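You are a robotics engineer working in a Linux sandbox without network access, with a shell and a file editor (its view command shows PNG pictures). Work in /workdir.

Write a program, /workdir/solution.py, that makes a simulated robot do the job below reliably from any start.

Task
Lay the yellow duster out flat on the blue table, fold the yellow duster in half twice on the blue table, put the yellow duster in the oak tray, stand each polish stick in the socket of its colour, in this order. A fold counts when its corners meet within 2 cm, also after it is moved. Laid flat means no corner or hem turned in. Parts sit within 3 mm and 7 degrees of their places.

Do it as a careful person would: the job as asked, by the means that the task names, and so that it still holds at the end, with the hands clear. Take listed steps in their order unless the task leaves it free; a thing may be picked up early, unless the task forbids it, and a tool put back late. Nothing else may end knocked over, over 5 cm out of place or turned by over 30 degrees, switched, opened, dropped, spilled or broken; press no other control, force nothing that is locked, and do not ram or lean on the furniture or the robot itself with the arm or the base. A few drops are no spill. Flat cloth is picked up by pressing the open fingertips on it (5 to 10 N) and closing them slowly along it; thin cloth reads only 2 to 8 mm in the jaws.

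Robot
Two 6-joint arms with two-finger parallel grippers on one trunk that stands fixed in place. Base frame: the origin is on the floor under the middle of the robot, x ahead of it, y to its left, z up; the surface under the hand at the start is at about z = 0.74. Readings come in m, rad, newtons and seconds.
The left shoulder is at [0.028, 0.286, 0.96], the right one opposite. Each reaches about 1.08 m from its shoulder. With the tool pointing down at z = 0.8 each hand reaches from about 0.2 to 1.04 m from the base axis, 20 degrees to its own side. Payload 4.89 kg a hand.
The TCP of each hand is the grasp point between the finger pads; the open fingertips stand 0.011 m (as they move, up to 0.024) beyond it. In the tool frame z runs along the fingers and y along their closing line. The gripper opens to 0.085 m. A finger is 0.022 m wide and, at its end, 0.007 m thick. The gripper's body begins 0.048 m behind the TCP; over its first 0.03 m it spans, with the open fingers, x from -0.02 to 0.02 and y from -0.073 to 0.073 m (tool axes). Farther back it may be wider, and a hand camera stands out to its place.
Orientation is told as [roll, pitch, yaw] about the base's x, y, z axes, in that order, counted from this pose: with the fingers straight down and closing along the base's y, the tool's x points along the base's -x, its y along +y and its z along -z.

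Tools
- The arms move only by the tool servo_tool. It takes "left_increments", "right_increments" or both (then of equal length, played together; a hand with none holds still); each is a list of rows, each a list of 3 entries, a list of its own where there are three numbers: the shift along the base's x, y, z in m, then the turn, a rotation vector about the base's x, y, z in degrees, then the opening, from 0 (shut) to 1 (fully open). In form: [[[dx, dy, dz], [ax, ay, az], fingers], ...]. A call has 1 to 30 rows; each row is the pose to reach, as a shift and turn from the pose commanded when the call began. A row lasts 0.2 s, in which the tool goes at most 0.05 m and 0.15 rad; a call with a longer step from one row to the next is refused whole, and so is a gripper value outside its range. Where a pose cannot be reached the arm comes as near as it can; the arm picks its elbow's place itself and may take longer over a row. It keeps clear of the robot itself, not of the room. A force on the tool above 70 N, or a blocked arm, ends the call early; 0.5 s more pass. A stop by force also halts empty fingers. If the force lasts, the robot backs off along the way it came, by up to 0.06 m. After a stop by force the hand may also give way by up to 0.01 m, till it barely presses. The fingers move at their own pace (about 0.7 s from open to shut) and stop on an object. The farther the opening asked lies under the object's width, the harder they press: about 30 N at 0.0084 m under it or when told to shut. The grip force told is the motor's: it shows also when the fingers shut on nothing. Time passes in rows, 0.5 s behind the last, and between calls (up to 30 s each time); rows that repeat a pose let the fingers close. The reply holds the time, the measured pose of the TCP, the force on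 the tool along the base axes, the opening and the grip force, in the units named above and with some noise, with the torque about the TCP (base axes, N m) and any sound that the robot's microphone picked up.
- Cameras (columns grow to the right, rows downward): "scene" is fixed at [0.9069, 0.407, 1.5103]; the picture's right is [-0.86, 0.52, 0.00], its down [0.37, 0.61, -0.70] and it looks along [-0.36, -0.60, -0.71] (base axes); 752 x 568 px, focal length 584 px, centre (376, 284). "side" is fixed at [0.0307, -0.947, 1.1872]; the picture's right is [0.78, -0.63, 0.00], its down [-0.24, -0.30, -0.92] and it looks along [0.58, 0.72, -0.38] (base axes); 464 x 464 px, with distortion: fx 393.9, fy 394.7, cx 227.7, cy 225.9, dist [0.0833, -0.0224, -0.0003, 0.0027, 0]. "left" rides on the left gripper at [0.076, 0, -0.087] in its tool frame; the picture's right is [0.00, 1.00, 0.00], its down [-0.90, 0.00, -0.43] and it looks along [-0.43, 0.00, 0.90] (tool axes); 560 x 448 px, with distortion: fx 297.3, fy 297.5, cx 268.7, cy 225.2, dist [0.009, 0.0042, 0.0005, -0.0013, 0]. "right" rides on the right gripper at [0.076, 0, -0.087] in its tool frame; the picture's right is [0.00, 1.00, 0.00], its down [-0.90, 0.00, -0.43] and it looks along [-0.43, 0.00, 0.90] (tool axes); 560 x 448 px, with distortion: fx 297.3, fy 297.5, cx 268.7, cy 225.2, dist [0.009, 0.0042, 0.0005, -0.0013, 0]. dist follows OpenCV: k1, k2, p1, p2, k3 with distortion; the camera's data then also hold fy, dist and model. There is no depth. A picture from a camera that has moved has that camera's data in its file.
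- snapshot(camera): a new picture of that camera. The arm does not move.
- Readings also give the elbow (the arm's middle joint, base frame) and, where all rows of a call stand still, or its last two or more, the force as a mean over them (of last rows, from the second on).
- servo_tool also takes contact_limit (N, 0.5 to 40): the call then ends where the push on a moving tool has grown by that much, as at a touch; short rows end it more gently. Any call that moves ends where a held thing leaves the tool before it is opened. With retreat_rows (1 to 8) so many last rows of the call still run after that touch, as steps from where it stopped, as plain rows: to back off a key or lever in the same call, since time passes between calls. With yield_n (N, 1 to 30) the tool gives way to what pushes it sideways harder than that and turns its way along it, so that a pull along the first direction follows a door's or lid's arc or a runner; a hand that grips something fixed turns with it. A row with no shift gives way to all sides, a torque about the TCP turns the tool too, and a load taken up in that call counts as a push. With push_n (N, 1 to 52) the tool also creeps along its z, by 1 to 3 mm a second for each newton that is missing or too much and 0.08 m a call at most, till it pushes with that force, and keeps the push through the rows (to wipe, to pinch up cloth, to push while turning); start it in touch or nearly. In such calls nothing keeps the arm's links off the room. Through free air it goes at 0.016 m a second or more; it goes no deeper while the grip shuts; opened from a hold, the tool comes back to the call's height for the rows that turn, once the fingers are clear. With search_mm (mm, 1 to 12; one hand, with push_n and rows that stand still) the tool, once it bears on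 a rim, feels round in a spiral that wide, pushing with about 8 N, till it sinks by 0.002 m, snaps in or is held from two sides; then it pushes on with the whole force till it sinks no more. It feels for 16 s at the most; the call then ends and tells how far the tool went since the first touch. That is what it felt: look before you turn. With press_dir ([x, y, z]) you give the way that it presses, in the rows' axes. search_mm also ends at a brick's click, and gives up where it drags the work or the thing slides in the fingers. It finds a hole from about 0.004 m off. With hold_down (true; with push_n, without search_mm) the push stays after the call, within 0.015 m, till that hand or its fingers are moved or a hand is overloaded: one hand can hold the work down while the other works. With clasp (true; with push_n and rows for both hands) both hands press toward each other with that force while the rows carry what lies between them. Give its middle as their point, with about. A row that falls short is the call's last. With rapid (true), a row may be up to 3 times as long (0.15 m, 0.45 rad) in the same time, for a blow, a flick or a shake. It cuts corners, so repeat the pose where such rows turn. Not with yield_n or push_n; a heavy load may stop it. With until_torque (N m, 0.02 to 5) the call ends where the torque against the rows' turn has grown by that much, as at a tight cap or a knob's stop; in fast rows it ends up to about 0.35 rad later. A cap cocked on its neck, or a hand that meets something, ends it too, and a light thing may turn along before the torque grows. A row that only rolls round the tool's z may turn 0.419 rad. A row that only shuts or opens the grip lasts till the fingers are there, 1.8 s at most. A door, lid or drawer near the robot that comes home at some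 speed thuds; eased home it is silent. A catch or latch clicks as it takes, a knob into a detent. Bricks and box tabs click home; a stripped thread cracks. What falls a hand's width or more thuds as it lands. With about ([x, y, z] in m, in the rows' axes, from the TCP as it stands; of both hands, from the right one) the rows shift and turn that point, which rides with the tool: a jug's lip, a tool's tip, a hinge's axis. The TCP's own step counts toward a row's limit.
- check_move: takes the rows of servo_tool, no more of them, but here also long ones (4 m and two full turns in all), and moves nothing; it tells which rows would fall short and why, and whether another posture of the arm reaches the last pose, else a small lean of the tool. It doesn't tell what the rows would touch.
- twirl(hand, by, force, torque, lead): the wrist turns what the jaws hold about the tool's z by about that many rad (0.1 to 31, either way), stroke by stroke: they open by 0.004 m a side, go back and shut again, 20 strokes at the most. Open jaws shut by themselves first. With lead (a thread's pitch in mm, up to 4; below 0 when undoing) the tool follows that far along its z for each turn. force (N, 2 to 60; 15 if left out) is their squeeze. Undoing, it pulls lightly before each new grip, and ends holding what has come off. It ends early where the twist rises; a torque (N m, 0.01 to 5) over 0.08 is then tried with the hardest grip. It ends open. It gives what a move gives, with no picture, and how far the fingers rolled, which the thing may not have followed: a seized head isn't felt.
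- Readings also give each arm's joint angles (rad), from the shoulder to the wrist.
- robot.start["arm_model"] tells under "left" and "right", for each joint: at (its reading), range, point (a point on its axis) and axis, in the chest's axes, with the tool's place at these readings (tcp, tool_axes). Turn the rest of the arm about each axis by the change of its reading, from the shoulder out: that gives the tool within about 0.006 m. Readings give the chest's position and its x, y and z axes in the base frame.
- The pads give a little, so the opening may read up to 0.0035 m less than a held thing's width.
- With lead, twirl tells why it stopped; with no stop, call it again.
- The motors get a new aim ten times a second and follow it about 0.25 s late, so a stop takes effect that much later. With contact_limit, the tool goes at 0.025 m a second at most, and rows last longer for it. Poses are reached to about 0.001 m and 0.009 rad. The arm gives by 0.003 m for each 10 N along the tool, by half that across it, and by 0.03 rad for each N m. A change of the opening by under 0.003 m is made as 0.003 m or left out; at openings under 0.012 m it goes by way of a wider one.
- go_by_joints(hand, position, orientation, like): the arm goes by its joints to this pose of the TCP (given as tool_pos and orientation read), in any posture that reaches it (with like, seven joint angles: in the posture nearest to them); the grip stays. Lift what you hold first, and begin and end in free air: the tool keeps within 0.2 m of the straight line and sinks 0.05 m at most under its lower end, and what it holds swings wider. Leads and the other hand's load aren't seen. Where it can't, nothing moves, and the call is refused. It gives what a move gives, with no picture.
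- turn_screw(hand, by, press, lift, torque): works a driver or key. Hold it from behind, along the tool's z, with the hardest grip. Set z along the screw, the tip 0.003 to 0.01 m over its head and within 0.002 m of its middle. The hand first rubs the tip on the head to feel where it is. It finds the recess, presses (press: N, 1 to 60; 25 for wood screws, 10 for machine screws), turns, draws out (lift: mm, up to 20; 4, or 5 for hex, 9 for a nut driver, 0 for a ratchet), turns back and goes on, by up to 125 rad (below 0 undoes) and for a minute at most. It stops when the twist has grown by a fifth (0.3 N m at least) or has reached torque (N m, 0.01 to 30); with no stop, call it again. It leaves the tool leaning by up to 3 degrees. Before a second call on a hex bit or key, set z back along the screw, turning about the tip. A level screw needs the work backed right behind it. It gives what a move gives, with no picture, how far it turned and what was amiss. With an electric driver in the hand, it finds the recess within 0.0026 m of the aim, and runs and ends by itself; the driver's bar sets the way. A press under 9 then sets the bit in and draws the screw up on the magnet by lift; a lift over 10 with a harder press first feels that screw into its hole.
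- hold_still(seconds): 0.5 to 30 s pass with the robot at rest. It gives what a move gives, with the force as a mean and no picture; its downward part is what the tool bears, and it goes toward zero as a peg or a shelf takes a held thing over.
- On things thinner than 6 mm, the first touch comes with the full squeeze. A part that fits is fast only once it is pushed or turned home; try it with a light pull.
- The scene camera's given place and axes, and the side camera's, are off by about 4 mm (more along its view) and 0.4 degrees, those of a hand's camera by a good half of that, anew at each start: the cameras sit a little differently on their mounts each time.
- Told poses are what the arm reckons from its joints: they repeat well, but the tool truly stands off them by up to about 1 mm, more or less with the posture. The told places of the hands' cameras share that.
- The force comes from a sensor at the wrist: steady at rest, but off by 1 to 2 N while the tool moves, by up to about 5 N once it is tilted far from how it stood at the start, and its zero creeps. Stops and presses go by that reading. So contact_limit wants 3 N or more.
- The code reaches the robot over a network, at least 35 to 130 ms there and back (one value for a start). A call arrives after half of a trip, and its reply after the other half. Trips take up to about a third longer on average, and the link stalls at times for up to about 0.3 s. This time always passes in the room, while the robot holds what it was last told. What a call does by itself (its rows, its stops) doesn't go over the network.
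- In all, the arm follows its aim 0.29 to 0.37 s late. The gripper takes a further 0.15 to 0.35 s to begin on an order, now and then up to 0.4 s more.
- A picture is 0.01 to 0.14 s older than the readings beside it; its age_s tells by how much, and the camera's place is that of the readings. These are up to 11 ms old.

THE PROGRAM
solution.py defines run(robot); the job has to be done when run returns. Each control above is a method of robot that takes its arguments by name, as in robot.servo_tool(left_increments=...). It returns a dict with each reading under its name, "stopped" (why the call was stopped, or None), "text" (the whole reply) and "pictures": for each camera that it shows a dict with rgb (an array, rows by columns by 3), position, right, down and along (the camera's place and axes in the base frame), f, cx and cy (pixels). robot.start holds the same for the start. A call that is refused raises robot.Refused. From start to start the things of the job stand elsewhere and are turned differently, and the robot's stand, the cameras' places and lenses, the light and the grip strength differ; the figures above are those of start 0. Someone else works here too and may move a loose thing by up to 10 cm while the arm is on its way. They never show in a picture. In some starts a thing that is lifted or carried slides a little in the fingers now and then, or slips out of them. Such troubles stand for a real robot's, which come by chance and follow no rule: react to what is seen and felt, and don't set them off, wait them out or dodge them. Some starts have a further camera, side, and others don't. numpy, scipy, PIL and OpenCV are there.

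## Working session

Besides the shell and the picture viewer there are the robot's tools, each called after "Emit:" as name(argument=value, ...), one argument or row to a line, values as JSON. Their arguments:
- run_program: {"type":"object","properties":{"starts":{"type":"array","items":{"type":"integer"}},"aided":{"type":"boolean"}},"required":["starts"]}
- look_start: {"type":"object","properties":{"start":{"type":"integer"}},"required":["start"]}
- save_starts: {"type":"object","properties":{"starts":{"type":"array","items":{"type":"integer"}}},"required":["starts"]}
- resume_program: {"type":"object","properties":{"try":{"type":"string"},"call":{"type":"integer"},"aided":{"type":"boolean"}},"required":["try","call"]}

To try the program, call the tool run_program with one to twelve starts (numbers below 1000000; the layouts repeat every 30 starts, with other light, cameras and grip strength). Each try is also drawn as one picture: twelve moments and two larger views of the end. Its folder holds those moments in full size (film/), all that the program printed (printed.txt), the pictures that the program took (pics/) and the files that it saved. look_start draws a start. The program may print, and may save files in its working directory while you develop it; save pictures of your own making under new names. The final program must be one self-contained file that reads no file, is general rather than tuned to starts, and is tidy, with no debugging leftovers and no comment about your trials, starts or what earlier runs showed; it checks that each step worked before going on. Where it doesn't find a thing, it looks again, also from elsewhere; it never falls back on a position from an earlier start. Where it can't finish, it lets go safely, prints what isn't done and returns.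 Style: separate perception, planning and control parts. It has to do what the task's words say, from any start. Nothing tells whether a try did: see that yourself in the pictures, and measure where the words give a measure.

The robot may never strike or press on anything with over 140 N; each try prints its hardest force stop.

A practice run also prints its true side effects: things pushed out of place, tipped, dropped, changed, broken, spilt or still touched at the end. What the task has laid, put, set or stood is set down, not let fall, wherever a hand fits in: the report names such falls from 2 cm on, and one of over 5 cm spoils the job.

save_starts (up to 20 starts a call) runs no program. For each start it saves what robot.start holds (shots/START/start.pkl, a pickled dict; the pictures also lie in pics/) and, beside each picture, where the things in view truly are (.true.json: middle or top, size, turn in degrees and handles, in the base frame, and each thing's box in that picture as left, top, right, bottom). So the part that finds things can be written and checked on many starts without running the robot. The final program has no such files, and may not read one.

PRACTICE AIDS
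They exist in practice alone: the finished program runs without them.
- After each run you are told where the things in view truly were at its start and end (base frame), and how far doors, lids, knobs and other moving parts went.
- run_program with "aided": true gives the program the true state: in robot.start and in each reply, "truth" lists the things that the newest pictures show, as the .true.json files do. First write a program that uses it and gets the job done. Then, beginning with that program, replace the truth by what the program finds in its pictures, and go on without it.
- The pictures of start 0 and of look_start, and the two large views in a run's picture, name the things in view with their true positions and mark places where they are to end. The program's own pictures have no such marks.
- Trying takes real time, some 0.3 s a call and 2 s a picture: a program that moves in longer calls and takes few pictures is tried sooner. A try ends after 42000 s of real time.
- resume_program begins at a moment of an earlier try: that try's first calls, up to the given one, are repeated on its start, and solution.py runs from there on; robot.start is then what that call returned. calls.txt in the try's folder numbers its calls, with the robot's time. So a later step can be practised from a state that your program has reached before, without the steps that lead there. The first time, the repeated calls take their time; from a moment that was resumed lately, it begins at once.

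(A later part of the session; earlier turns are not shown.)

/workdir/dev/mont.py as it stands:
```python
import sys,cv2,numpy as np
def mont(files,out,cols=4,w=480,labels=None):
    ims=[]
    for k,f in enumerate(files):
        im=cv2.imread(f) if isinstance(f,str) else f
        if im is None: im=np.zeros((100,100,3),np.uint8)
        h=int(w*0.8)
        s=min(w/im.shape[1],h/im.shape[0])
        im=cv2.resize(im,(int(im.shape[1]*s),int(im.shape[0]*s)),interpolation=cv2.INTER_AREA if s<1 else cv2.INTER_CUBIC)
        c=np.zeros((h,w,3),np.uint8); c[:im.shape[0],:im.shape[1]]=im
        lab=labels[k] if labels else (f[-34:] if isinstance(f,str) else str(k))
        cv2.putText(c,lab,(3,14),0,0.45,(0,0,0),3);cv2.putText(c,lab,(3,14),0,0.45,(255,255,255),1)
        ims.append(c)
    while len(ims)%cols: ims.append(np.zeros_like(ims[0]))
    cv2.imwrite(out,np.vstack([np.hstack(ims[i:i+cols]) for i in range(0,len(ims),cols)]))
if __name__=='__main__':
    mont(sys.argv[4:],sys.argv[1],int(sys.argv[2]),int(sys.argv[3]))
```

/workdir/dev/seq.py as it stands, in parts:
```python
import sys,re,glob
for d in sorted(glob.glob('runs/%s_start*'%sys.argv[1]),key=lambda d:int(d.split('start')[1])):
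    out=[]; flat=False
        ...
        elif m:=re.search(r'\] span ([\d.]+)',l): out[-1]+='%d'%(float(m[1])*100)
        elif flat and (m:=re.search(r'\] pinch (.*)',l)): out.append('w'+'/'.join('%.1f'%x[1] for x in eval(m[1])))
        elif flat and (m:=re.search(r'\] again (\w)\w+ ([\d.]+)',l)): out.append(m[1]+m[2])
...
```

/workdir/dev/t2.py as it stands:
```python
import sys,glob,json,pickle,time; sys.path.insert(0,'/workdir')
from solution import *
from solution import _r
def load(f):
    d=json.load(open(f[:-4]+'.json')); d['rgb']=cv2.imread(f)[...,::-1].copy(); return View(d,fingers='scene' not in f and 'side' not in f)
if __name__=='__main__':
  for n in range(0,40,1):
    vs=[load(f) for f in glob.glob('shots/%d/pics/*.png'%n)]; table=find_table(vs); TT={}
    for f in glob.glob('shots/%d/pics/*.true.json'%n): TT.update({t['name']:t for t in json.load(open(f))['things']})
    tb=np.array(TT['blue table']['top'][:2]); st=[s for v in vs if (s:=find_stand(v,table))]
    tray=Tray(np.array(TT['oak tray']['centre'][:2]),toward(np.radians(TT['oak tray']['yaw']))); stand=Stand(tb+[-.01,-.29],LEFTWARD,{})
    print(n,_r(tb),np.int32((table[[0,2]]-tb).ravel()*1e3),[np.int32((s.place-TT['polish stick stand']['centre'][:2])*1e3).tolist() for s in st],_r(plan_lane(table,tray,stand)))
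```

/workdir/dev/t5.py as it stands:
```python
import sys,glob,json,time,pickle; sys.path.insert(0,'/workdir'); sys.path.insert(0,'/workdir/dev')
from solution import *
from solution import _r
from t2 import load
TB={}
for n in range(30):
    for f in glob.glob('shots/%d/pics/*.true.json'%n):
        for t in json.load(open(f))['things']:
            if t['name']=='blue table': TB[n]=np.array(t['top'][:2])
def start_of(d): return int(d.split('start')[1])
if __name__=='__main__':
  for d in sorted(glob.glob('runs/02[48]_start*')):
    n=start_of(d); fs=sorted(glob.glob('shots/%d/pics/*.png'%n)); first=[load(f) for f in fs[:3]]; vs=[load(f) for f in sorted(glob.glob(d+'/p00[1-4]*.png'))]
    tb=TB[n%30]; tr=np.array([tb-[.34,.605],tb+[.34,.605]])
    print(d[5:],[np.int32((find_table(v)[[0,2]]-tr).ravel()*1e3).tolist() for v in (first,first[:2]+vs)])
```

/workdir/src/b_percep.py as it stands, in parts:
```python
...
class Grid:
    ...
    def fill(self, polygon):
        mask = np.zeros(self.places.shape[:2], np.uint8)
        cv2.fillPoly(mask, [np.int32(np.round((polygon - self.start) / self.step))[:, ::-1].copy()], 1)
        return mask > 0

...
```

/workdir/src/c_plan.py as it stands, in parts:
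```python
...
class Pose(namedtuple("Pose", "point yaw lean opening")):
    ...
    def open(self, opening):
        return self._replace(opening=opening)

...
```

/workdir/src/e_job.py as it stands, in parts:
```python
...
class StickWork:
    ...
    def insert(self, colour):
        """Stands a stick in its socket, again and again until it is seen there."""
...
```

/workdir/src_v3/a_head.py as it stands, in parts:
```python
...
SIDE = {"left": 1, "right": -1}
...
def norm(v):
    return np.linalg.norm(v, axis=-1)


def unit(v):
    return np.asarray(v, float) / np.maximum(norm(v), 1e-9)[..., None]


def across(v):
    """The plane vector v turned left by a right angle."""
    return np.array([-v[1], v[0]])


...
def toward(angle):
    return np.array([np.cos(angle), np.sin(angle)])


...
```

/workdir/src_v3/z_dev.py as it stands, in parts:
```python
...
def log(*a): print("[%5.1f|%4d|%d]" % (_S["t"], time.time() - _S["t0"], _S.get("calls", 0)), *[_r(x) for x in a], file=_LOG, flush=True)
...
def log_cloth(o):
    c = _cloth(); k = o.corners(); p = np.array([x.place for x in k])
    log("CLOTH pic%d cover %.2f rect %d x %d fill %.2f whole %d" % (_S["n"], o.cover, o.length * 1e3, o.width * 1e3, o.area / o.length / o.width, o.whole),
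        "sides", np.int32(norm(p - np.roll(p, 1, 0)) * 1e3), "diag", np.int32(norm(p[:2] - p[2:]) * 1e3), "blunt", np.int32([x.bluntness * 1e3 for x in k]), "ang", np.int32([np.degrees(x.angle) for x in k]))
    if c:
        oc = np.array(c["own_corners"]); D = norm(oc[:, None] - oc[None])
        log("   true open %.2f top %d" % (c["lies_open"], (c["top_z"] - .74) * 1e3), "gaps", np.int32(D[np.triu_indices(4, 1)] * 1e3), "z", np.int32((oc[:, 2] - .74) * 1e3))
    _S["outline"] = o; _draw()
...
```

Emit:
run_program(
  starts=[32,46,39,33,14,15,18,19,22,23,24,25],
  aided=true,
)

```text
start 32: the program ran to its end; ended at 562 s after 208 calls; force stops 0; side effects: none; picture: runs/035_start32/film.png
truly, at the start (base frame, m): yellow duster middle [0.718, 0.658, 0.768], its own corners [[0.714, 0.7, 0.741], [0.79, 0.6, 0.741], [0.66, 0.626, 0.78], [0.701, 0.708, 0.741]], 22% lying open; blue table top [0.848, 0.345, 0.74], turned -90.0 degrees; duster tray top [0.645, 0.072, 0.745], turned -81.0 degrees; red polish stick middle [0.971, 0.662, 0.77], turned -11.0 degrees; white polish stick middle [0.807, 0.353, 0.77], turned 119.0 degrees; green polish stick middle [0.879, 0.485, 0.77], turned -137.0 degrees; blue polish stick middle [0.76, 0.722, 0.77], turned 41.0 degrees; oak tray middle [0.645, 0.072, 0.754], turned -81.0 degrees; polish stick stand middle [0.838, 0.055, 0.754], turned -90.0 degrees
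truly, at the end (base frame, m): yellow duster middle [0.708, 0.428, 0.744], its own corners [[0.77, 0.36, 0.754], [0.734, 0.531, 0.749], [0.505, 0.471, 0.743], [0.777, 0.551, 0.745]], 51% lying open; blue table top [0.848, 0.345, 0.74], turned -90.0 degrees; duster tray top [0.645, 0.072, 0.745], turned -81.0 degrees; red polish stick middle [0.876, 0.755, 0.77], turned -11.0 degrees; white polish stick middle [0.719, -0.086, 0.77], turned 121.0 degrees; green polish stick middle [0.737, 0.875, 0.77], turned -137.0 degrees; blue polish stick middle [0.804, 0.833, 0.77], turned 41.0 degrees

start 46: the program ran to its end; ended at 1139 s after 404 calls; force stops 0; side effects: none; picture: runs/035_start46/film.png
truly, at the start (base frame, m): yellow duster middle [0.676, -0.016, 0.755], its own corners [[0.703, 0.059, 0.741], [0.761, -0.072, 0.741], [0.624, -0.02, 0.774], [0.628, 0.049, 0.741]], 37% lying open; blue table top [0.848, -0.255, 0.74], turned -90.0 degrees; duster tray top [0.659, -0.493, 0.745], turned -90.0 degrees; red polish stick middle [0.848, 0.073, 0.77], turned 2.0 degrees; white polish stick middle [0.809, -0.075, 0.77], turned 45.0 degrees; green polish stick middle [0.943, 0.15, 0.77], turned 56.0 degrees; blue polish stick middle [0.92, -0.044, 0.77], turned 124.0 degrees; oak tray middle [0.659, -0.493, 0.754], turned -90.0 degrees; polish stick stand middle [0.838, -0.545, 0.754], turned -90.0 degrees
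truly, at the end (base frame, m): yellow duster middle [0.676, -0.466, 0.755], its own corners [[0.599, -0.412, 0.746], [0.589, -0.453, 0.746], [0.724, -0.354, 0.757], [0.727, -0.352, 0.752]], 32% lying open; blue table top [0.848, -0.255, 0.74], turned -90.0 degrees; duster tray top [0.659, -0.493, 0.745], turned -90.0 degrees; red polish stick middle [0.559, 0.295, 0.77], turned 3.0 degrees; white polish stick middle [0.716, -0.665, 0.77], turned 46.0 degrees; green polish stick middle [0.619, 0.255, 0.77], turned 56.0 degrees; blue polish stick middle [0.957, -0.386, 0.77], turned 120.0 degrees; oak tray middle [0.659, -0.493, 0.754], turned -90.0 degrees

start 39: the program ran to its end; ended at 1130 s after 409 calls; force stops 0; side effects: none; picture: runs/035_start39/film.png
truly, at the start (base frame, m): yellow duster middle [0.514, 0.476, 0.758], its own corners [[0.536, 0.554, 0.754], [0.572, 0.415, 0.741], [0.406, 0.351, 0.741], [0.458, 0.565, 0.741]], 41% lying open; blue table top [0.698, 0.195, 0.74], turned -90.0 degrees; duster tray top [0.509, -0.141, 0.745], turned -100.0 degrees; red polish stick middle [0.852, 0.6, 0.77], turned 2.0 degrees; white polish stick middle [0.744, 0.233, 0.77], turned -39.0 degrees; green polish stick middle [0.81, 0.359, 0.77], turned -38.0 degrees; blue polish stick middle [0.791, 0.465, 0.77], turned -89.0 degrees; oak tray middle [0.509, -0.141, 0.754], turned -100.0 degrees; polish stick stand middle [0.688, -0.095, 0.754], turned -90.0 degrees
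truly, at the end (base frame, m): yellow duster middle [0.499, -0.146, 0.752], its own corners [[0.438, -0.059, 0.76], [0.449, -0.089, 0.766], [0.428, -0.094, 0.76], [0.481, -0.087, 0.746]], 27% lying open; blue table top [0.698, 0.195, 0.74], turned -90.0 degrees; duster tray top [0.509, -0.141, 0.745], turned -100.0 degrees; red polish stick middle [0.852, 0.6, 0.77], turned 2.0 degrees; white polish stick middle [0.932, 0.565, 0.77], turned -39.0 degrees; green polish stick middle [0.928, 0.485, 0.77], turned -36.0 degrees; blue polish stick middle [0.791, 0.565, 0.77], turned -90.0 degrees; lantern plinth middle [0.618, -0.59, 0.808], turned -90.0 degrees

start 33: the program ran to its end; ended at 614 s after 238 calls; force stops 0; side effects: none; picture: runs/035_start33/film.png
truly, at the start (base frame, m): yellow duster middle [0.432, 0.181, 0.759], its own corners [[0.487, 0.233, 0.741], [0.461, 0.085, 0.741], [0.419, 0.15, 0.766], [0.421, 0.258, 0.751]], 30% lying open; blue table top [0.648, -0.055, 0.74], turned -90.0 degrees; duster tray top [0.452, -0.393, 0.745], turned -81.0 degrees; red polish stick middle [0.74, 0.219, 0.77], turned -138.0 degrees; white polish stick middle [0.717, 0.046, 0.77], turned 5.0 degrees; green polish stick middle [0.536, 0.004, 0.77], turned 135.0 degrees; blue polish stick middle [0.681, 0.404, 0.77], turned 15.0 degrees; polish stick stand middle [0.638, -0.345, 0.754], turned -90.0 degrees; oak tray middle [0.452, -0.393, 0.754], turned -81.0 degrees
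truly, at the end (base frame, m): yellow duster middle [0.577, 0.014, 0.744], its own corners [[0.426, 0.092, 0.743], [0.616, -0.132, 0.741], [0.653, -0.136, 0.743], [0.435, 0.065, 0.741]], 50% lying open; blue table top [0.648, -0.055, 0.74], turned -90.0 degrees; duster tray top [0.452, -0.393, 0.745], turned -81.0 degrees; red polish stick middle [0.562, 0.315, 0.77], turned -139.0 degrees; white polish stick middle [0.761, -0.325, 0.77], turned 57.0 degrees; green polish stick middle [0.884, -0.208, 0.753], turned -178.0 degrees; blue polish stick middle [0.681, 0.404, 0.77], turned 15.0 degrees; oak tray middle [0.452, -0.393, 0.754], turned -81.0 degrees; polish stick stand middle [0.638, -0.345, 0.754], turned -90.0 degrees

start 14: the program ran to its end; ended at 819 s after 293 calls; force stops 0; side effects: none; picture: runs/035_start14/film.png
truly, at the start (base frame, m): yellow duster middle [0.584, -0.005, 0.76], its own corners [[0.58, 0.073, 0.741], [0.693, -0.043, 0.741], [0.545, -0.015, 0.772], [0.527, 0.061, 0.741]], 35% lying open; blue table top [0.798, -0.205, 0.74], turned -90.0 degrees; duster tray top [0.604, -0.529, 0.745], turned -85.0 degrees; red polish stick middle [0.811, 0.217, 0.77], turned 144.0 degrees; white polish stick middle [0.797, -0.04, 0.77], turned -9.0 degrees; green polish stick middle [0.811, 0.009, 0.77], turned -97.0 degrees; blue polish stick middle [0.885, -0.091, 0.77], turned -40.0 degrees; oak tray middle [0.604, -0.529, 0.754], turned -85.0 degrees; polish stick stand middle [0.788, -0.495, 0.754], turned -90.0 degrees
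truly, at the end (base frame, m): yellow duster middle [0.702, -0.033, 0.746], its own corners [[0.624, -0.093, 0.743], [0.665, -0.111, 0.748], [0.65, -0.117, 0.741], [0.627, -0.098, 0.741]], 27% lying open; blue table top [0.798, -0.205, 0.74], turned -90.0 degrees; duster tray top [0.604, -0.529, 0.745], turned -85.0 degrees; red polish stick middle [0.57, 0.3, 0.77], turned 144.0 degrees; white polish stick middle [0.67, -0.34, 0.77], turned -10.0 degrees; green polish stick middle [0.909, -0.34, 0.77], turned -97.0 degrees; blue polish stick middle [0.91, -0.42, 0.77], turned -39.0 degrees; oak tray middle [0.604, -0.529, 0.754], turned -85.0 degrees

start 15: the program ran to its end; ended at 704 s after 282 calls; force stops 0; side effects: none; picture: runs/035_start15/film.png
truly, at the start (base frame, m): yellow duster middle [0.478, 0.253, 0.762], its own corners [[0.495, 0.328, 0.741], [0.563, 0.192, 0.743], [0.401, 0.243, 0.777], [0.436, 0.341, 0.741]], 30% lying open; blue table top [0.698, -0.005, 0.74], turned -90.0 degrees; duster tray top [0.493, -0.238, 0.745], turned -94.0 degrees; red polish stick middle [0.807, 0.317, 0.77], turned 101.0 degrees; white polish stick middle [0.794, 0.236, 0.77], turned -46.0 degrees; green polish stick middle [0.785, 0.389, 0.77], turned -8.0 degrees; blue polish stick middle [0.711, 0.376, 0.77], turned -98.0 degrees; oak tray middle [0.493, -0.238, 0.754], turned -94.0 degrees; polish stick stand middle [0.688, -0.295, 0.754], turned -90.0 degrees
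truly, at the end (base frame, m): yellow duster middle [0.62, 0.127, 0.743], its own corners [[0.681, -0.016, 0.746], [0.472, 0.191, 0.741], [0.464, 0.169, 0.746], [0.687, -0.021, 0.745]], 52% lying open; blue table top [0.698, -0.005, 0.74], turned -90.0 degrees; duster tray top [0.493, -0.238, 0.745], turned -94.0 degrees; red polish stick middle [0.927, 0.331, 0.77], turned 102.0 degrees; white polish stick middle [0.922, 0.409, 0.77], turned -46.0 degrees; green polish stick middle [0.788, 0.431, 0.77], turned -10.0 degrees; blue polish stick middle [0.706, 0.431, 0.77], turned -98.0 degrees

start 18: the program ran to its end; ended at 745 s after 261 calls; force stops 0; side effects: none; picture: runs/035_start18/film.png
truly, at the start (base frame, m): yellow duster middle [0.592, 0.196, 0.756], its own corners [[0.636, 0.254, 0.741], [0.654, 0.117, 0.741], [0.543, 0.203, 0.758], [0.564, 0.272, 0.741]], 36% lying open; blue table top [0.798, -0.055, 0.74], turned -90.0 degrees; duster tray top [0.581, -0.349, 0.745], turned -93.0 degrees; red polish stick middle [0.769, 0.074, 0.77], turned 71.0 degrees; white polish stick middle [0.626, 0.339, 0.77], turned 174.0 degrees; green polish stick middle [0.654, 0.044, 0.77], turned 56.0 degrees; blue polish stick middle [0.816, 0.331, 0.77], turned -61.0 degrees; oak tray middle [0.581, -0.349, 0.754], turned -93.0 degrees
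truly, at the end (base frame, m): yellow duster middle [0.698, 0.013, 0.745], its own corners [[0.618, -0.056, 0.741], [0.622, -0.029, 0.741], [0.608, -0.017, 0.741], [0.603, -0.016, 0.743]], 29% lying open; blue table top [0.798, -0.055, 0.74], turned -90.0 degrees; duster tray top [0.581, -0.349, 0.745], turned -93.0 degrees; red polish stick middle [0.915, -0.325, 0.77], turned 71.0 degrees; white polish stick middle [0.635, 0.395, 0.77], turned 174.0 degrees; green polish stick middle [0.915, -0.405, 0.77], turned 56.0 degrees; blue polish stick middle [0.816, 0.331, 0.77], turned -61.0 degrees; oak tray middle [0.581, -0.349, 0.754], turned -93.0 degrees

start 19: the program ran to its end; ended at 1051 s after 392 calls; force stops 0; side effects: none; picture: runs/035_start19/film.png
truly, at the start (base frame, m): yellow duster middle [0.578, 0.098, 0.757], its own corners [[0.622, 0.159, 0.741], [0.639, 0.02, 0.741], [0.536, 0.099, 0.78], [0.534, 0.18, 0.741]], 35% lying open; blue table top [0.698, -0.155, 0.74], turned -90.0 degrees; duster tray top [0.506, -0.451, 0.745], turned -79.0 degrees; red polish stick middle [0.834, 0.266, 0.77], turned 13.0 degrees; white polish stick middle [0.773, 0.183, 0.77], turned -106.0 degrees; green polish stick middle [0.659, 0.271, 0.77], turned 123.0 degrees; blue polish stick middle [0.846, 0.024, 0.77], turned 50.0 degrees; oak tray middle [0.506, -0.451, 0.754], turned -79.0 degrees; polish stick stand middle [0.688, -0.445, 0.754], turned -90.0 degrees
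truly, at the end (base frame, m): yellow duster middle [0.574, -0.022, 0.744], its own corners [[0.508, -0.091, 0.743], [0.513, -0.1, 0.742], [0.524, -0.105, 0.741], [0.531, -0.088, 0.761]], 28% lying open; blue table top [0.698, -0.155, 0.74], turned -90.0 degrees; duster tray top [0.506, -0.451, 0.745], turned -79.0 degrees; red polish stick middle [0.834, 0.31, 0.77], turned 13.0 degrees; white polish stick middle [0.473, 0.31, 0.77], turned -105.0 degrees; green polish stick middle [0.553, 0.309, 0.77], turned 124.0 degrees; blue polish stick middle [0.913, -0.269, 0.77], turned 50.0 degrees; oak tray middle [0.506, -0.451, 0.754], turned -79.0 degrees; polish stick stand middle [0.688, -0.445, 0.754], turned -90.0 degrees

start 22: the program ran to its end; ended at 908 s after 333 calls; force stops 0; side effects: none; picture: runs/035_start22/film.png
truly, at the start (base frame, m): yellow duster middle [0.52, -0.004, 0.759], its own corners [[0.582, 0.039, 0.741], [0.554, -0.099, 0.741], [0.48, 0.003, 0.791], [0.507, 0.075, 0.741]], 31% lying open; blue table top [0.748, -0.255, 0.74], turned -90.0 degrees; duster tray top [0.536, -0.569, 0.745], turned -94.0 degrees; red polish stick middle [0.721, -0.058, 0.77], turned 165.0 degrees; white polish stick middle [0.839, 0.014, 0.77], turned 119.0 degrees; green polish stick middle [0.737, 0.145, 0.77], turned -117.0 degrees; blue polish stick middle [0.881, -0.174, 0.77], turned -71.0 degrees; oak tray middle [0.536, -0.569, 0.754], turned -94.0 degrees; polish stick stand middle [0.738, -0.545, 0.754], turned -90.0 degrees
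truly, at the end (base frame, m): yellow duster middle [0.646, -0.069, 0.75], its own corners [[0.546, -0.096, 0.743], [0.58, -0.133, 0.741], [0.59, -0.155, 0.741], [0.565, -0.084, 0.741]], 27% lying open; blue table top [0.748, -0.255, 0.74], turned -90.0 degrees; duster tray top [0.536, -0.569, 0.745], turned -94.0 degrees; red polish stick middle [0.622, -0.391, 0.77], turned 167.0 degrees; white polish stick middle [0.559, 0.25, 0.77], turned 122.0 degrees; green polish stick middle [0.641, 0.249, 0.77], turned -117.0 degrees; blue polish stick middle [0.882, -0.39, 0.77], turned -71.0 degrees; oak tray middle [0.536, -0.569, 0.754], turned -94.0 degrees

start 23: the program ran to its end; ended at 729 s after 266 calls; force stops 0; side effects: none; picture: runs/035_start23/film.png
truly, at the start (base frame, m): yellow duster middle [0.528, 0.192, 0.756], its own corners [[0.578, 0.254, 0.741], [0.6, 0.12, 0.741], [0.479, 0.199, 0.77], [0.498, 0.257, 0.741]], 36% lying open; blue table top [0.748, -0.105, 0.74], turned -90.0 degrees; duster tray top [0.537, -0.317, 0.745], turned -90.0 degrees; red polish stick middle [0.843, 0.163, 0.77], turned -162.0 degrees; white polish stick middle [0.751, 0.166, 0.77], turned -9.0 degrees; green polish stick middle [0.832, 0.1, 0.77], turned 41.0 degrees; blue polish stick middle [0.664, 0.338, 0.77], turned -72.0 degrees; oak tray middle [0.537, -0.317, 0.754], turned -90.0 degrees; polish stick stand middle [0.738, -0.395, 0.754], turned -90.0 degrees
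truly, at the end (base frame, m): yellow duster middle [0.656, 0.036, 0.747], its own corners [[0.555, 0.016, 0.743], [0.554, 0.014, 0.741], [0.591, -0.043, 0.741], [0.601, -0.035, 0.744]], 30% lying open; blue table top [0.748, -0.105, 0.74], turned -90.0 degrees; duster tray top [0.537, -0.317, 0.745], turned -90.0 degrees; red polish stick middle [0.85, 0.354, 0.77], turned -161.0 degrees; white polish stick middle [0.746, 0.355, 0.77], turned -10.0 degrees; green polish stick middle [0.851, -0.285, 0.77], turned 41.0 degrees; blue polish stick middle [0.664, 0.338, 0.77], turned -72.0 degrees; oak tray middle [0.537, -0.317, 0.754], turned -90.0 degrees

start 24: the program ran to its end; ended at 746 s after 304 calls; force stops 0; side effects: none; picture: runs/035_start24/film.png
truly, at the start (base frame, m): yellow duster middle [0.436, 0.198, 0.759], its own corners [[0.476, 0.247, 0.746], [0.463, 0.109, 0.741], [0.401, 0.219, 0.772], [0.432, 0.293, 0.741]], 31% lying open; blue table top [0.648, -0.105, 0.74], turned -90.0 degrees; duster tray top [0.446, -0.379, 0.745], turned -100.0 degrees; red polish stick middle [0.488, -0.026, 0.77], turned 156.0 degrees; white polish stick middle [0.744, 0.093, 0.77], turned -131.0 degrees; green polish stick middle [0.567, 0.374, 0.77], turned 115.0 degrees; blue polish stick middle [0.763, -0.038, 0.77], turned -125.0 degrees; oak tray middle [0.446, -0.379, 0.754], turned -100.0 degrees; polish stick stand middle [0.638, -0.395, 0.754], turned -90.0 degrees
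truly, at the end (base frame, m): yellow duster middle [0.564, -0.025, 0.746], its own corners [[0.498, -0.09, 0.748], [0.515, -0.095, 0.748], [0.519, -0.116, 0.741], [0.516, -0.112, 0.742]], 26% lying open; blue table top [0.648, -0.105, 0.74], turned -90.0 degrees; duster tray top [0.446, -0.379, 0.745], turned -100.0 degrees; red polish stick middle [0.755, -0.33, 0.77], turned 156.0 degrees; white polish stick middle [0.875, -0.23, 0.77], turned -131.0 degrees; green polish stick middle [0.567, 0.374, 0.77], turned 115.0 degrees; blue polish stick middle [0.874, -0.31, 0.77], turned -125.0 degrees; oak tray middle [0.446, -0.379, 0.754], turned -100.0 degrees; polish stick stand middle [0.638, -0.395, 0.754], turned -90.0 degrees
truly, parts that move: door lever turns from 0 (shut) to 40 (open) degrees: -0 at the start, -0 to -0 on the way, -0 at the end

start 25: the program ran to its end; ended at 744 s after 285 calls; force stops 0; side effects: none; picture: runs/035_start25/film.png
truly, at the start (base frame, m): yellow duster middle [0.507, 0.191, 0.759], its own corners [[0.554, 0.25, 0.741], [0.558, 0.11, 0.741], [0.468, 0.203, 0.781], [0.478, 0.276, 0.741]], 33% lying open; blue table top [0.748, -0.105, 0.74], turned -90.0 degrees; duster tray top [0.526, -0.379, 0.745], turned -90.0 degrees; red polish stick middle [0.78, 0.041, 0.77], turned -174.0 degrees; white polish stick middle [0.852, 0.103, 0.77], turned 71.0 degrees; green polish stick middle [0.715, 0.294, 0.77], turned -104.0 degrees; blue polish stick middle [0.771, 0.143, 0.77], turned -19.0 degrees; polish stick stand middle [0.738, -0.395, 0.754], turned -90.0 degrees; oak tray middle [0.526, -0.379, 0.754], turned -90.0 degrees
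truly, at the end (base frame, m): yellow duster middle [0.656, 0.005, 0.744], its own corners [[0.568, -0.041, 0.741], [0.566, -0.021, 0.742], [0.606, -0.072, 0.741], [0.584, -0.061, 0.75]], 29% lying open; blue table top [0.748, -0.105, 0.74], turned -90.0 degrees; duster tray top [0.526, -0.379, 0.745], turned -90.0 degrees; red polish stick middle [0.86, -0.316, 0.77], turned -174.0 degrees; white polish stick middle [0.855, 0.325, 0.77], turned 71.0 degrees; green polish stick middle [0.715, 0.294, 0.77], turned -104.0 degrees; blue polish stick middle [0.779, 0.324, 0.77], turned -18.0 degrees; oak tray middle [0.526, -0.379, 0.754], turned -90.0 degrees
```

```bash
cd /workdir; python3 dev/seq.py 035 | cut -c1-520
```

```text
14: 35 B30 43 t 48 B 48 B26 89 s 100 FLAT@266 100 B w2.4/6.9 r2.7 r2.4 g11 B w8.4/13.5 g48 AGAIN False@355 28 B12 35 B12 36 t 38 B16 56 t 62 B15 56 t 60 B27 69 t 70 B26 91 s 100 FLAT@731 100 B w6.0/2.4 l2.4 g9 one w11.7 g45 TRAY False@814
15: 30 B26 64 t 67 B27 89 s 100 FLAT@265 100 B w5.7/6.5 l2.4 r2.4 g8 one w12.4 g225 AGAIN False@354 41 B29 52 t 54 B 54 B25 79 s 93 t 93 B28 86 s 100 FLAT@625 100 B w0.0/5.9 r2.7 90 B w2.4/11.9 g23 TRAY False@699
18: 36 B23 53 t 52 B27 88 s 99 FLAT@227 99 B w3.2/2.3 l2.3 g18 B w3.6/13.7 g78 AGAIN False@319 31 B12 28 B12 38 t 38 B16 43 t 44 B11 56 t 57 B27 92 s 100 FLAT@647 100 B w2.3/6.8 r2.9 r2.3 g9 one w3.2 g42 TRAY False@740
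19: 35 B29 49 t 49 B19 56 t 56 B25 97 s 100 FLAT@306 100 B w4.7/2.5 l2.5 g17 one w4.0 g19 AGAIN True@391 26 B12 26 B11 27 B12 27 t 28 B19 27 one 47 t 47 B20 72 B23 82 s 90 B27 88 s 100 B27 87 s 100 FLAT@896 100 B w2.5/5.5 r2.5 g20 B w4.7/4.4 l3.6 g27 w0.0 g29 w0.8 g29 w0.8 g29 TRAY False@1047
22: 31 B30 49 t 48 B34 47 B27 45 one 36 B27 67 t 66 B26 89 s 99 FLAT@425 99 B w2.5/4.4 r2.5 g23 B w4.7/4.4 r3.6 g32 AGAIN False@515 28 B 28 B13 37 t 39 B14 56 t 56 B23 91 s 97 t 90 B26 92 s 100 FLAT@821 100 B w5.1/4.0 l2.5 r2.5 g8 one w7.2 g75 TRAY False@903
23: 36 B33 52 t 52 B33 46 t 49 B22 93 s 98 t 94 B26 92 s 99 FLAT@383 99 B w4.7/6.5 l2.5 r2.5 g12 one w13.7 g142 AGAIN False@470 34 t 34 B14 56 t 59 B27 87 s 100 FLAT@621 100 B w5.5/6.8 l2.5 r2.9 r2.5 g9 B !slip w27.6/35.9 l12.0 r14.1 g69 TRAY False@724
24: 31 B30 49 t 51 B22 66 B25 90 s 100 t 100 B26 91 s 99 FLAT@430 99 B w3.9/6.9 l2.3 r2.8 r2.3 g5 B w5.3/14.5 l3.9 g33 AGAIN False@523 27 B12 55 t 59 B26 89 s 100 FLAT@657 100 B w3.9/5.5 l2.3 r2.8 g27 one w6.9 l2.8 l2.3 g34 TRAY False@742
25: 33 B31 53 t 54 B23 68 t 69 B25 88 s 99 B27 91 s 100 FLAT@352 100 B w5.9/2.2 l2.2 g10 one w13.3 g181 AGAIN False@437 41 B28 50 t 53 B21 95 s 100 t 99 B27 90 s 100 FLAT@650 100 B w5.2/1.9 l2.2 g12 B w10.7/13.3 g64 TRAY False@739
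32: 22 23 one 39 one 37 B32 51 B32 43 one 30 one 30 one 20 one 45 t 45 B29 52 t 47 t 50 one 51 TROUBLE the duster could not be laid flat@557
33: 30 B25 57 !short 57 t 59 B25 90 s 100 FLAT@275 100 B w2.4/6.5 r2.4 g29 AGAIN False@320 52 B27 61 t 61 B 59 t 60 B27 71 t 72 B27 87 s 100 FLAT@566 100 B w1.9/1.9 g37 TRAY False@609
39: 41 t 49 B22 73 t 74 t 79 B24 93 s 100 FLAT@302 100 B w2.3/2.7 r2.3 g8 one w4.2 g50 AGAIN False@389 28 B12 33 t 33 B22 37 t 38 t 39 B23 47 t 47 B18 72 t 74 B23 73 t 74 B23 76 t 77 t 75 B26 82 s 83 t 84 B27 87 s 100 FLAT@998 100 B w2.3/3.4 r2.3 g7 B w4.6/13.3 l3.0 g13 w6.1 l2.3 g55 TRAY False@1125
46: 37 t 44 B 44 t 45 B13 73 t 80 t 79 B23 72 t 75 t 75 B21 71 t 70 t 73 B23 79 t 80 B26 89 s 100 FLAT@605 100 B w7.3/6.7 l2.7 l2.4 r2.4 r1.9 g47 AGAIN False@663 54 t 53 B28 56 t 56 B26 57 t 60 t 62 B25 89 s 98 t 99 t 100 B27 91 s 100 FLAT@1022 100 B w4.9/6.5 l2.4 r2.4 g20 one w13.2 g32 w5.7 r1.9 g171 TRAY False@1136
```

```bash
cd /workdir && grep -h "pinch\|again" runs/035_start14/log.txt | cut -c1-100 | head -24; echo; grep -h "pinch\|again" runs/034_start3/log.txt runs/034_start20/log.txt| cut -c1-100 | head -14; diff src_v3/d_control.py src/d_control.py
```

```text
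[130.8| 262|66] pinch [['left', 3.3, 8.7], ['right', 3.6, 3.0]]
[132.6| 276|67] again left 2.4 32.6
[203.9| 617|89] pinch [['left', 2.4, 32.1], ['right', 0.0, 26.6]]
[222.5| 677|97] pinch [['left', 2.4, 32.7], ['right', 2.4, 32.8]]
[293.5| 944|123] pinch [['left', 2.4, 32.4], ['right', 6.9, 4.4]]
[299.6| 990|124] again right 2.7 5.8
[301.4|1002|125] again right 2.4 32.7
[333.8|1161|137] pinch [['left', 8.4, 23.5], ['right', 13.5, 31.3]]
[373.8|1403|150] pinch [['left', 6.0, 5.9], ['right', 6.0, 5.9]]
[375.3|1420|151] again left 3.3 32.9
[377.0|1437|152] again right 2.4 32.4
[421.6|1708|164] pinch [['left', 8.1, 28.8], ['right', 7.2, 9.7]]
[423.3|1729|165] again right 5.1 32.9
[487.4|2064|184] pinch [['left', 3.6, 32.6], ['right', 2.4, 32.7]]
[555.4|2386|205] pinch [['left', 2.4, 32.4], ['right', 6.3, 6.1]]
[557.1|2397|206] again right 4.5 32.8
[618.7|2680|225] pinch [['left', 2.4, 32.7], ['right', 2.4, 29.7]]
[685.3|2967|245] pinch [['left', 5.7, 5.1], ['right', 2.4, 33.0]]
[687.0|2978|246] again left 2.7 32.8
[759.3|3266|272] pinch [['left', 6.0, 4.1], ['right', 2.4, 33.0]]
[761.2|3278|273] again left 2.4 33.1
[793.7|3412|285] pinch [['left', 11.7, 29.5]]

[104.7| 281|55] pinch [['left', 0.004, 34.4], ['right', 0.002, 34.4]]
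[213.8| 675|100] pinch [['left', 0.002, 34.6], ['right', 0.002, 34.6]]
[277.1| 918|126] pinch [['left', 0.002, 34.5], ['right', 0.002, 35.1]]
[306.5|1063|138] pinch [['left', 0.004, 20.9], ['right', 0.005, 24.1]]
[125.8| 253|65] pinch [['left', 0.008, 23.7], ['right', 0.006, 2.6]]
[127.8| 273|66] again right 0.002 23.6
[241.1| 677|111] pinch [['left', 0.003, 9.4], ['right', 0.006, 13.5]]
[242.9| 695|112] again left 0.002 24.0
[244.3| 708|113] again right 0.004 23.7
[313.2|1044|134] pinch [['left', 0.009, 24.2], ['right', 0.008, 3.4]]
[315.0|1058|135] again right 0.002 24.0
[386.5|1371|158] pinch [['left', 0.002, 24.5], ['right', 0.004, 7.0]]
[388.3|1385|159] again right 0.003 23.2
[451.9|1661|179] pinch [['left', 0.002, 24.1], ['right', 0.006, 3.0]]
130c130
<         log("pinch", [(h, self.width(h), self.squeeze(h)) for h in holds])  #dbg
---
>         log("pinch", [(h, round(self.width(h) * 1e3, 1), self.squeeze(h)) for h in holds])  #dbg
135c135
<                     log("again", hand, self.width(hand), self.squeeze(hand))  #dbg
---
>                     log("again", hand, round(self.width(hand) * 1e3, 1), self.squeeze(hand))  #dbg
```

```bash
cd /workdir && cat > dev/t12.py <<'E'
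# per fold: hold offsets from the true middle line (+ = toward the half that ends on top), insets, widths, outcome
import sys,re; sys.path.insert(0,'/workdir/dev')
from t5 import *
o=lambda X:np.int32(np.round(np.array(X)*1e3)).tolist()
def folds(d):
    L=open(d+'/log.txt').read()
    def oc(n): return np.array([t for t in json.load(open(glob.glob(d+'/p%03d*.json'%n)[0]))['truth'] if t['name']=='yellow duster'][0]['own_corners'])[:,:2]
    for sec in L.split('FLAT')[1:]:
        sec=re.split('AGAIN|TRAY',sec)[0]; ev=[]; pic=None
        for l in sec.splitlines():
            if m:=re.search(r'CLOTH pic(\d+)',l):
                pic=int(m[1])
                if ev and ev[-1]['after'] is None: ev[-1]['after']=pic
            elif m:=re.search(r'\] LIFT (.*)',l): ev.append(dict(before=pic,after=None,holds=eval(m[1]),w=''))
            elif (m:=re.search(r'\] pinch (.*)',l)) and ev and ev[-1]['after'] is None: ev[-1]['w']='/'.join('%.1f'%(x[1] if x[1]>.1 else x[1]*1e3) for x in eval(m[1]))
        for e in ev:
            if not e['holds'] or e['after'] is None: continue
            A,B=oc(e['before']),oc(e['after']); D=np.sort(norm(A[:,None]-A)[np.triu_indices(4,1)])
            yield e,A,B,(1 if D[0]>.2 else 2)
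if __name__=='__main__':
  rows={1:[],2:[]}
  for d in [x for r in sys.argv[1:] for x in sorted(glob.glob('runs/%s_start*'%r))]:
    for e,A,B,k in folds(d):
        H={h:np.array(v[0]) for h,v in e['holds'].items()}; h0=next(iter(H)); f=toward(e['holds'][h0][1]+SIDE[h0]*np.pi/2); c=A.mean(0)
        order=np.argsort(A@f); near,far=order[:2],order[2:]
        if k==1:
            near,far=[x[np.argsort(-A[x]@across(f))] for x in (near,far)]; mids=(A[near]+A[far])/2; n=across(unit(mids[0]-mids[1]))
            off=[(p-mids[0])@n for p in H.values()]; u=across(unit(B[near[1]]-B[near[0]]))
            res=[o([(B[far[i]]-B[near[i]])@u,(B[far[i]]-B[near[i]])@across(u)]) for i in (0,1)]
        else:
            a,b=A[near].mean(0),A[far].mean(0); n=unit(a-b); off=[(p-c)@n for p in H.values()]; res=[o(B[i]-B.mean(0)) for i in order]
        rows[k].append((np.mean(off),'%s off %s w %s -> %s'%(d[5:].replace('_start',':'),o(off),e['w'],res)))
  for k in rows: print('fold',k); print('\n'.join(r for _,r in sorted(rows[k])))
E
python3 dev/t12.py 034 035
```

```text
fold 1
034:27 off [1, 2] w 2.0/2.0 -> [[7, 1], [2, -1]]
034:8 off [0, 2] w 2.0/3.0 -> [[6, 0], [9, -1]]
034:9 off [3, 1] w 2.0/2.0 -> [[8, 1], [6, 2]]
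034:13 off [1, 3] w 2.0/2.0 -> [[5, -1], [4, -2]]
034:3 off [2, 3] w 2.0/2.0 -> [[11, 1], [7, 1]]
034:5 off [3, 2] w 2.0/2.0 -> [[-4, 12], [-17, 9]]
034:0 off [3, 3] w 2.0/2.0 -> [[6, -1], [7, 0]]
035:39 off [3, 4] w 2.3/2.7 -> [[6, 1], [7, -4]]
034:10 off [4, 3] w 2.0/4.0 -> [[9, -1], [13, -6]]
034:1 off [4, 3] w 2.0/2.0 -> [[4, 1], [3, -1]]
034:20 off [3, 5] w 2.0/2.0 -> [[4, -3], [2, -6]]
035:22 off [4, 4] w 5.1/4.0 -> [[4, -4], [8, -2]]
035:24 off [3, 5] w 3.9/5.5 -> [[11, 14], [-18, 20]]
035:14 off [5, 3] w 2.4/6.9 -> [[11, 1], [6, 2]]
035:15 off [3, 5] w 0.0/5.9 -> [[256, -2], [259, 2]]
035:46 off [3, 5] w 7.3/6.7 -> [[15, 23], [-37, 31]]
035:14 off [4, 4] w 6.0/2.4 -> [[8, 3], [6, 5]]
035:23 off [4, 5] w 4.7/6.5 -> [[12, 3], [4, 4]]
035:18 off [5, 4] w 2.3/6.8 -> [[9, 4], [8, 0]]
035:15 off [3, 5] w 2.4/11.9 -> [[-21, -10], [1, -8]]
035:23 off [4, 5] w 5.5/6.8 -> [[9, 4], [7, 1]]
035:24 off [4, 5] w 3.9/6.9 -> [[5, -1], [5, -1]]
035:19 off [4, 5] w 4.7/2.5 -> [[8, 3], [16, 6]]
035:18 off [4, 5] w 3.2/2.3 -> [[6, -4], [18, -4]]
035:39 off [5, 5] w 2.3/3.4 -> [[8, -1], [6, 2]]
035:15 off [5, 5] w 5.7/6.5 -> [[4, 3], [6, -6]]
035:22 off [3, 7] w 2.5/4.4 -> [[3, -4], [-2, -9]]
035:46 off [5, 5] w 4.9/6.5 -> [[8, 18], [-5, 16]]
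035:25 off [6, 5] w 5.9/2.2 -> [[-3, 10], [-4, 2]]
035:33 off [6, 5] w 1.9/1.9 -> [[-11, -26], [26, -27]]
035:25 off [5, 6] w 5.2/1.9 -> [[7, 10], [4, 2]]
035:33 off [7, 6] w 2.4/6.5 -> [[6, 19], [-23, 18]]
035:19 off [8, 5] w 2.5/5.5 -> [[1, 11], [7, 3]]
fold 2
034:10 off [-2, 1] w 3.0/4.0 -> [[-7, -6], [-4, -5], [10, 1], [0, 8]]
034:27 off [1, 0] w 4.0/6.0 -> [[-4, 1], [-5, 1], [9, -3], [1, 1]]
034:3 off [2, -1] w 4.0/5.0 -> [[-2, 10], [-7, 10], [2, -8], [6, -13]]
034:13 off [1, 1] w 4.0/5.0 -> [[-7, -3], [-4, -1], [10, -2], [1, 5]]
034:0 off [2, 1] w 4.0/6.0 -> [[-5, -3], [-2, -4], [10, 0], [-2, 8]]
034:8 off [3, 2] w 4.0/6.0 -> [[-5, -3], [-4, -2], [9, -3], [-2, 6]]
034:20 off [2, 3] w 4.0/6.0 -> [[-5, 0], [-4, 1], [6, -1], [3, 1]]
034:9 off [5, 2] w 4.0/3.0 -> [[-19, 25], [19, -26], [-21, 32], [21, -32]]
034:5 off [1, 6] w 4.0/10.0 -> [[-19, 12], [33, -29], [-20, 23], [7, -7]]
035:22 off [3, 5] w 4.7/4.4 -> [[9, -6], [11, -4], [0, 0], [-18, 11]]
034:1 off [5, 3] w 4.0/5.0 -> [[-5, 0], [-7, 1], [10, -3], [2, 2]]
035:18 off [4] w 3.2 -> [[-10, 14], [5, -26], [-5, 12], [9, 1]]
035:23 off [6] w 13.7 -> [[-50, 42], [56, -38], [-68, 26], [63, -29]]
035:22 off [6] w 7.2 -> [[20, -38], [10, -16], [-5, 33], [-24, 21]]
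035:14 off [6] w 11.7 -> [[-17, 12], [24, -6], [-14, 7], [9, -12]]
035:19 off [6] w 4.0 -> [[-2, 3], [-5, 2], [-2, 5], [8, -11]]
035:23 off [7, 6] w 27.6/35.9 -> [[-20, 28], [26, -23], [-21, 26], [16, -31]]
035:15 off [7] w 12.4 -> [[-48, 3], [70, -69], [33, -49], [-57, 116]]
035:39 off [7, 7] w 4.6/13.3 -> [[2, -2], [7, -2], [-5, 2], [-5, 3]]
035:24 off [8, 7] w 5.3/14.5 -> [[-6, -16], [-1, -16], [2, 16], [4, 16]]
035:14 off [8, 7] w 8.4/13.5 -> [[-14, 20], [16, -18], [-13, 18], [10, -19]]
035:46 off [8] w 13.2 -> [[-11, -4], [16, -5], [-9, -10], [4, 20]]
035:39 off [9] w 4.2 -> [[16, -9], [21, -17], [-16, 17], [-21, 10]]
035:19 off [13, 8] w 4.7/4.4 -> [[-9, 6], [10, 7], [-6, -4], [3, -9]]
035:25 off [11, 10] w 10.7/13.3 -> [[-15, 28], [25, -23], [-13, 8], [3, -12]]
035:24 off [11] w 6.9 -> [[-14, 13], [3, 8], [4, -9], [7, -13]]
035:18 off [12, 10] w 3.6/13.7 -> [[25, -18], [-2, 17], [11, -32], [-33, 33]]
035:25 off [14] w 13.3 -> [[-41, -23], [64, -47], [-58, 87], [35, -16]]
```

```bash
cd /workdir && python3 - <<'E'
import glob,re
rows=[]
for f in sorted(glob.glob('runs/03[45]_start*/log.txt')):
    L=open(f).read().splitlines(); flat=False
    for i,l in enumerate(L):
        if 'FLAT' in l: flat=True
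        if 'AGAIN' in l: flat=False
        if 'CLOTH' in l and 'true open' in L[i+1]:
            o=float(re.search(r'open ([\d.]+)',L[i+1])[1]); nxt=L[i+2] if i+2<len(L) else ''
            if not flat and o>=.97 and 'FLAT' not in nxt and 'slide' not in nxt: print(f[5:-8].replace('_start',':'),re.sub(r'.*CLOTH |fill.*whole 1|,','',l),o,re.search(r'z \[.*',L[i+1])[0])
            g=sorted(eval(re.search(r'gaps (\[.*?\])',L[i+1])[1]))
            if flat and o<.4 and g[5]<50 and 'pinch' not in L[i-1]+'' or (flat and o<.4 and g[5]<50):
                m=re.search(r'rect (\d+) x (\d+) fill ([\d.]+)',l); rows.append((g[5],int(m[1]),int(m[2]),float(m[3])))
print(sorted(set(rows)))
E
grep -n "green\|SHORT\|STOP" runs/035_start33/log.txt | cut -c1-230; grep -h -B1 -A1 "again" runs/035_start{39,46}/log.txt | grep "pinch\|again" | tail -3 | cut -c1-90;  grep -h "pinch\|again" runs/035_start39/log.txt | tail -2
```

```text
034:0 pic27 cover 0.98 rect 298 x 294  sides [288 290 271 289] diag [398 408] blunt [2 3 4 2] ang [89 90 84 88] 0.99 z [1, 1, 1, 1]
034:0 pic29 cover 0.98 rect 296 x 296  sides [283 277 286 291] diag [405 399] blunt [2 2 2 1] ang [95 91 92 96] 1.0 z [1, 1, 1, 1]
034:2 pic44 cover 0.90 rect 295 x 278  sides [259 285 274 283] diag [386 394] blunt [3 4 2 2] ang [88 82 93 101] 0.97 z [-17, -30, 1, 6]
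034:2 pic46 cover 0.93 rect 296 x 284  sides [262 288 277 285] diag [388 399] blunt [4 3 1 2] ang [90 83 97 101] 0.98 z [-11, -27, 1, 7]
034:5 pic30 cover 0.97 rect 301 x 296  sides [289 291 273 289] diag [402 406] blunt [3 5 1 2] ang [92 75 90 96] 0.97 z [2, 2, 1, 1]
035:19 pic48 cover 1.01 rect 301 x 298  sides [288 291 293 277] diag [400 413] blunt [3 1 2 2] ang [93 89 112 102] 1.0 z [2, 1, 1, 21]
035:22 pic43 cover 0.97 rect 299 x 297  sides [290 291 248 295] diag [384 411] blunt [2 2 1 3] ang [94 91 98 88] 0.97 z [7, 2, 1, 1]
035:23 pic22 cover 0.96 rect 298 x 294  sides [286 294 247 292] diag [406 385] blunt [2 2 2 3] ang [96 98 94 93] 0.98 z [1, 2, 1, 1]
035:24 pic38 cover 0.98 rect 297 x 294  sides [286 287 284 289] diag [405 405] blunt [2 5 3 1] ang [88 83 90 98] 1.0 z [5, 1, 1, 1]
035:24 pic40 cover 0.98 rect 296 x 295  sides [283 287 287 286] diag [404 404] blunt [4 2 3 2] ang [79 91 95 90] 1.0 z [6, 1, 1, 1]
035:25 pic26 cover 0.99 rect 300 x 295  sides [277 289 281 282] diag [398 401] blunt [3 2 4 2] ang [100 91 111 103] 0.99 z [1, 14, 1, 1]
035:25 pic40 cover 0.99 rect 301 x 294  sides [272 287 288 289] diag [403 401] blunt [3 2 2 1] ang [103 100 88 103] 1.0 z [1, 8, 1, 1]
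035:25 pic42 cover 0.98 rect 299 x 296  sides [266 287 289 284] diag [399 398] blunt [2 2 3 1] ang [105 98 87 108] 0.99 z [1, 7, 1, 1]
035:46 pic46 cover 0.97 rect 298 x 293  sides [274 291 287 284] diag [408 396] blunt [2 1 3 2] ang [87 98 83 97] 0.98 z [1, 1, 5, 10]
035:46 pic48 cover 0.96 rect 295 x 294  sides [278 287 285 282] diag [411 389] blunt [3 2 2 2] ang [86 100 82 101] 0.99 z [1, 1, 14, 11]
035:46 pic49 cover 0.97 rect 297 x 292  sides [276 288 284 286] diag [409 393] blunt [2 2 3 3] ang [89 97 83 97] 1.0 z [1, 1, 11, 8]
[(6, 151, 150, 0.96), (7, 148, 147, 0.97), (7, 153, 152, 0.96), (9, 151, 148, 0.97), (11, 149, 148, 0.96), (11, 150, 149, 0.97), (11, 151, 148, 0.96), (11, 152, 151, 0.97), (13, 149, 147, 0.96), (13, 151, 150, 0.96), (14, 150, 148, 0.96), (14, 151, 151, 0.97), (15, 148, 147, 0.97), (15, 151, 149, 0.96), (15, 151, 150, 0.96), (15, 151, 151, 0.97), (15, 153, 153, 0.96), (17, 150, 150, 0.97), (17, 152, 152, 0.96), (19, 152, 147, 0.96), (19, 157, 151, 0.95), (19, 157, 151, 0.96), (20, 149, 148, 0.96), (20, 153, 151, 0.97), (26, 164, 147, 0.91), (27, 157, 154, 0.92), (27, 160, 157, 0.92), (29, 156, 156, 0.92), (29, 157, 157, 0.91), (29, 158, 156, 0.91), (32, 157, 140, 0.91), (32, 161, 143, 0.91), (32, 166, 157, 0.9), (33, 170, 143, 0.87), (34, 163, 156, 0.85), (42, 169, 165, 0.88), (45, 169, 146, 0.88), (48, 172, 150, 0.88)]
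15:[ 66.8| 124|40] stick green [[0.535, 0.004], None, 0.971] [[0.536, 0.004, 0.77], 0]
16:[ 66.8| 124|40] shift green right [[0.535, 0.004, 0.773], 0.0, [0.0, -0.0], 0.046] [0.88, -0.165] 0.006
19:[ 85.8| 157|49] stick green [[0.88, -0.165], None, 0.936] [[0.881, -0.165, 0.77], 0]
30:[149.2| 471|69] SHORT [['right', [0.884, -0.247, 0.814], [0.88, -0.245, 0.788]]]
[1053.8|4116|370] again right 2.4 24.2
[1120.1|4403|396] pinch [['right', 5.7, 2.9]]
[1121.9|4418|397] again right 1.9 25.1
[1109.9|4999|401] pinch [['left', 6.1, 8.7]]
[1112.0|5018|402] again left 2.3 38.9
```

```bash
cd /workdir && python3 dev/mont.py v/a.jpg 5 300 $(ls runs/035_start32/c*.jpg | tail -15); grep "LIFT\|turn\|slide" runs/035_start32/log.txt | cut -c1-130 | sed 's/^\[ *\([0-9]*\)\.[0-9]|[ 0-9]*|\([0-9]*\)\]/[\1]/; s/, / /g'
```

```text
[139] LIFT {'left': [[0.716 0.721] -0.81 0.0]}
[167] LIFT {'left': [[0.665 0.447] -1.296 0.0]}
[207] LIFT {'left': [[0.762 0.617] -1.224 0.0] 'right': [[0.632 0.392] 1.132 0.39]}
[252] LIFT {'left': [[0.819 0.546] -1.794 0.0] 'right': [[0.776 0.25] 0.562 0.33]}
[294] LIFT {'left': [[0.676 0.463] 0.619 0.0]}
[334] LIFT {'left': [[0.748 0.601] -0.453 0.0]}
[362] LIFT {'left': [[0.828 0.544] -0.001 0.0]}
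[396] LIFT {'left': [[0.644 0.52] -1.032 0.0]}
[431] turn 0.324 [0.2 0.524]
[451] LIFT {'left': [[0.757 0.574] -1.579 0.0] 'right': [[0.756 0.327] 1.17 0.54]}
[496] turn -2.328 [0.0 -1.2]
[521] turn -1.328 [-0.2 -1.2]
[541] LIFT {'left': [[0.743 0.52] -1.274 0.0]}
```

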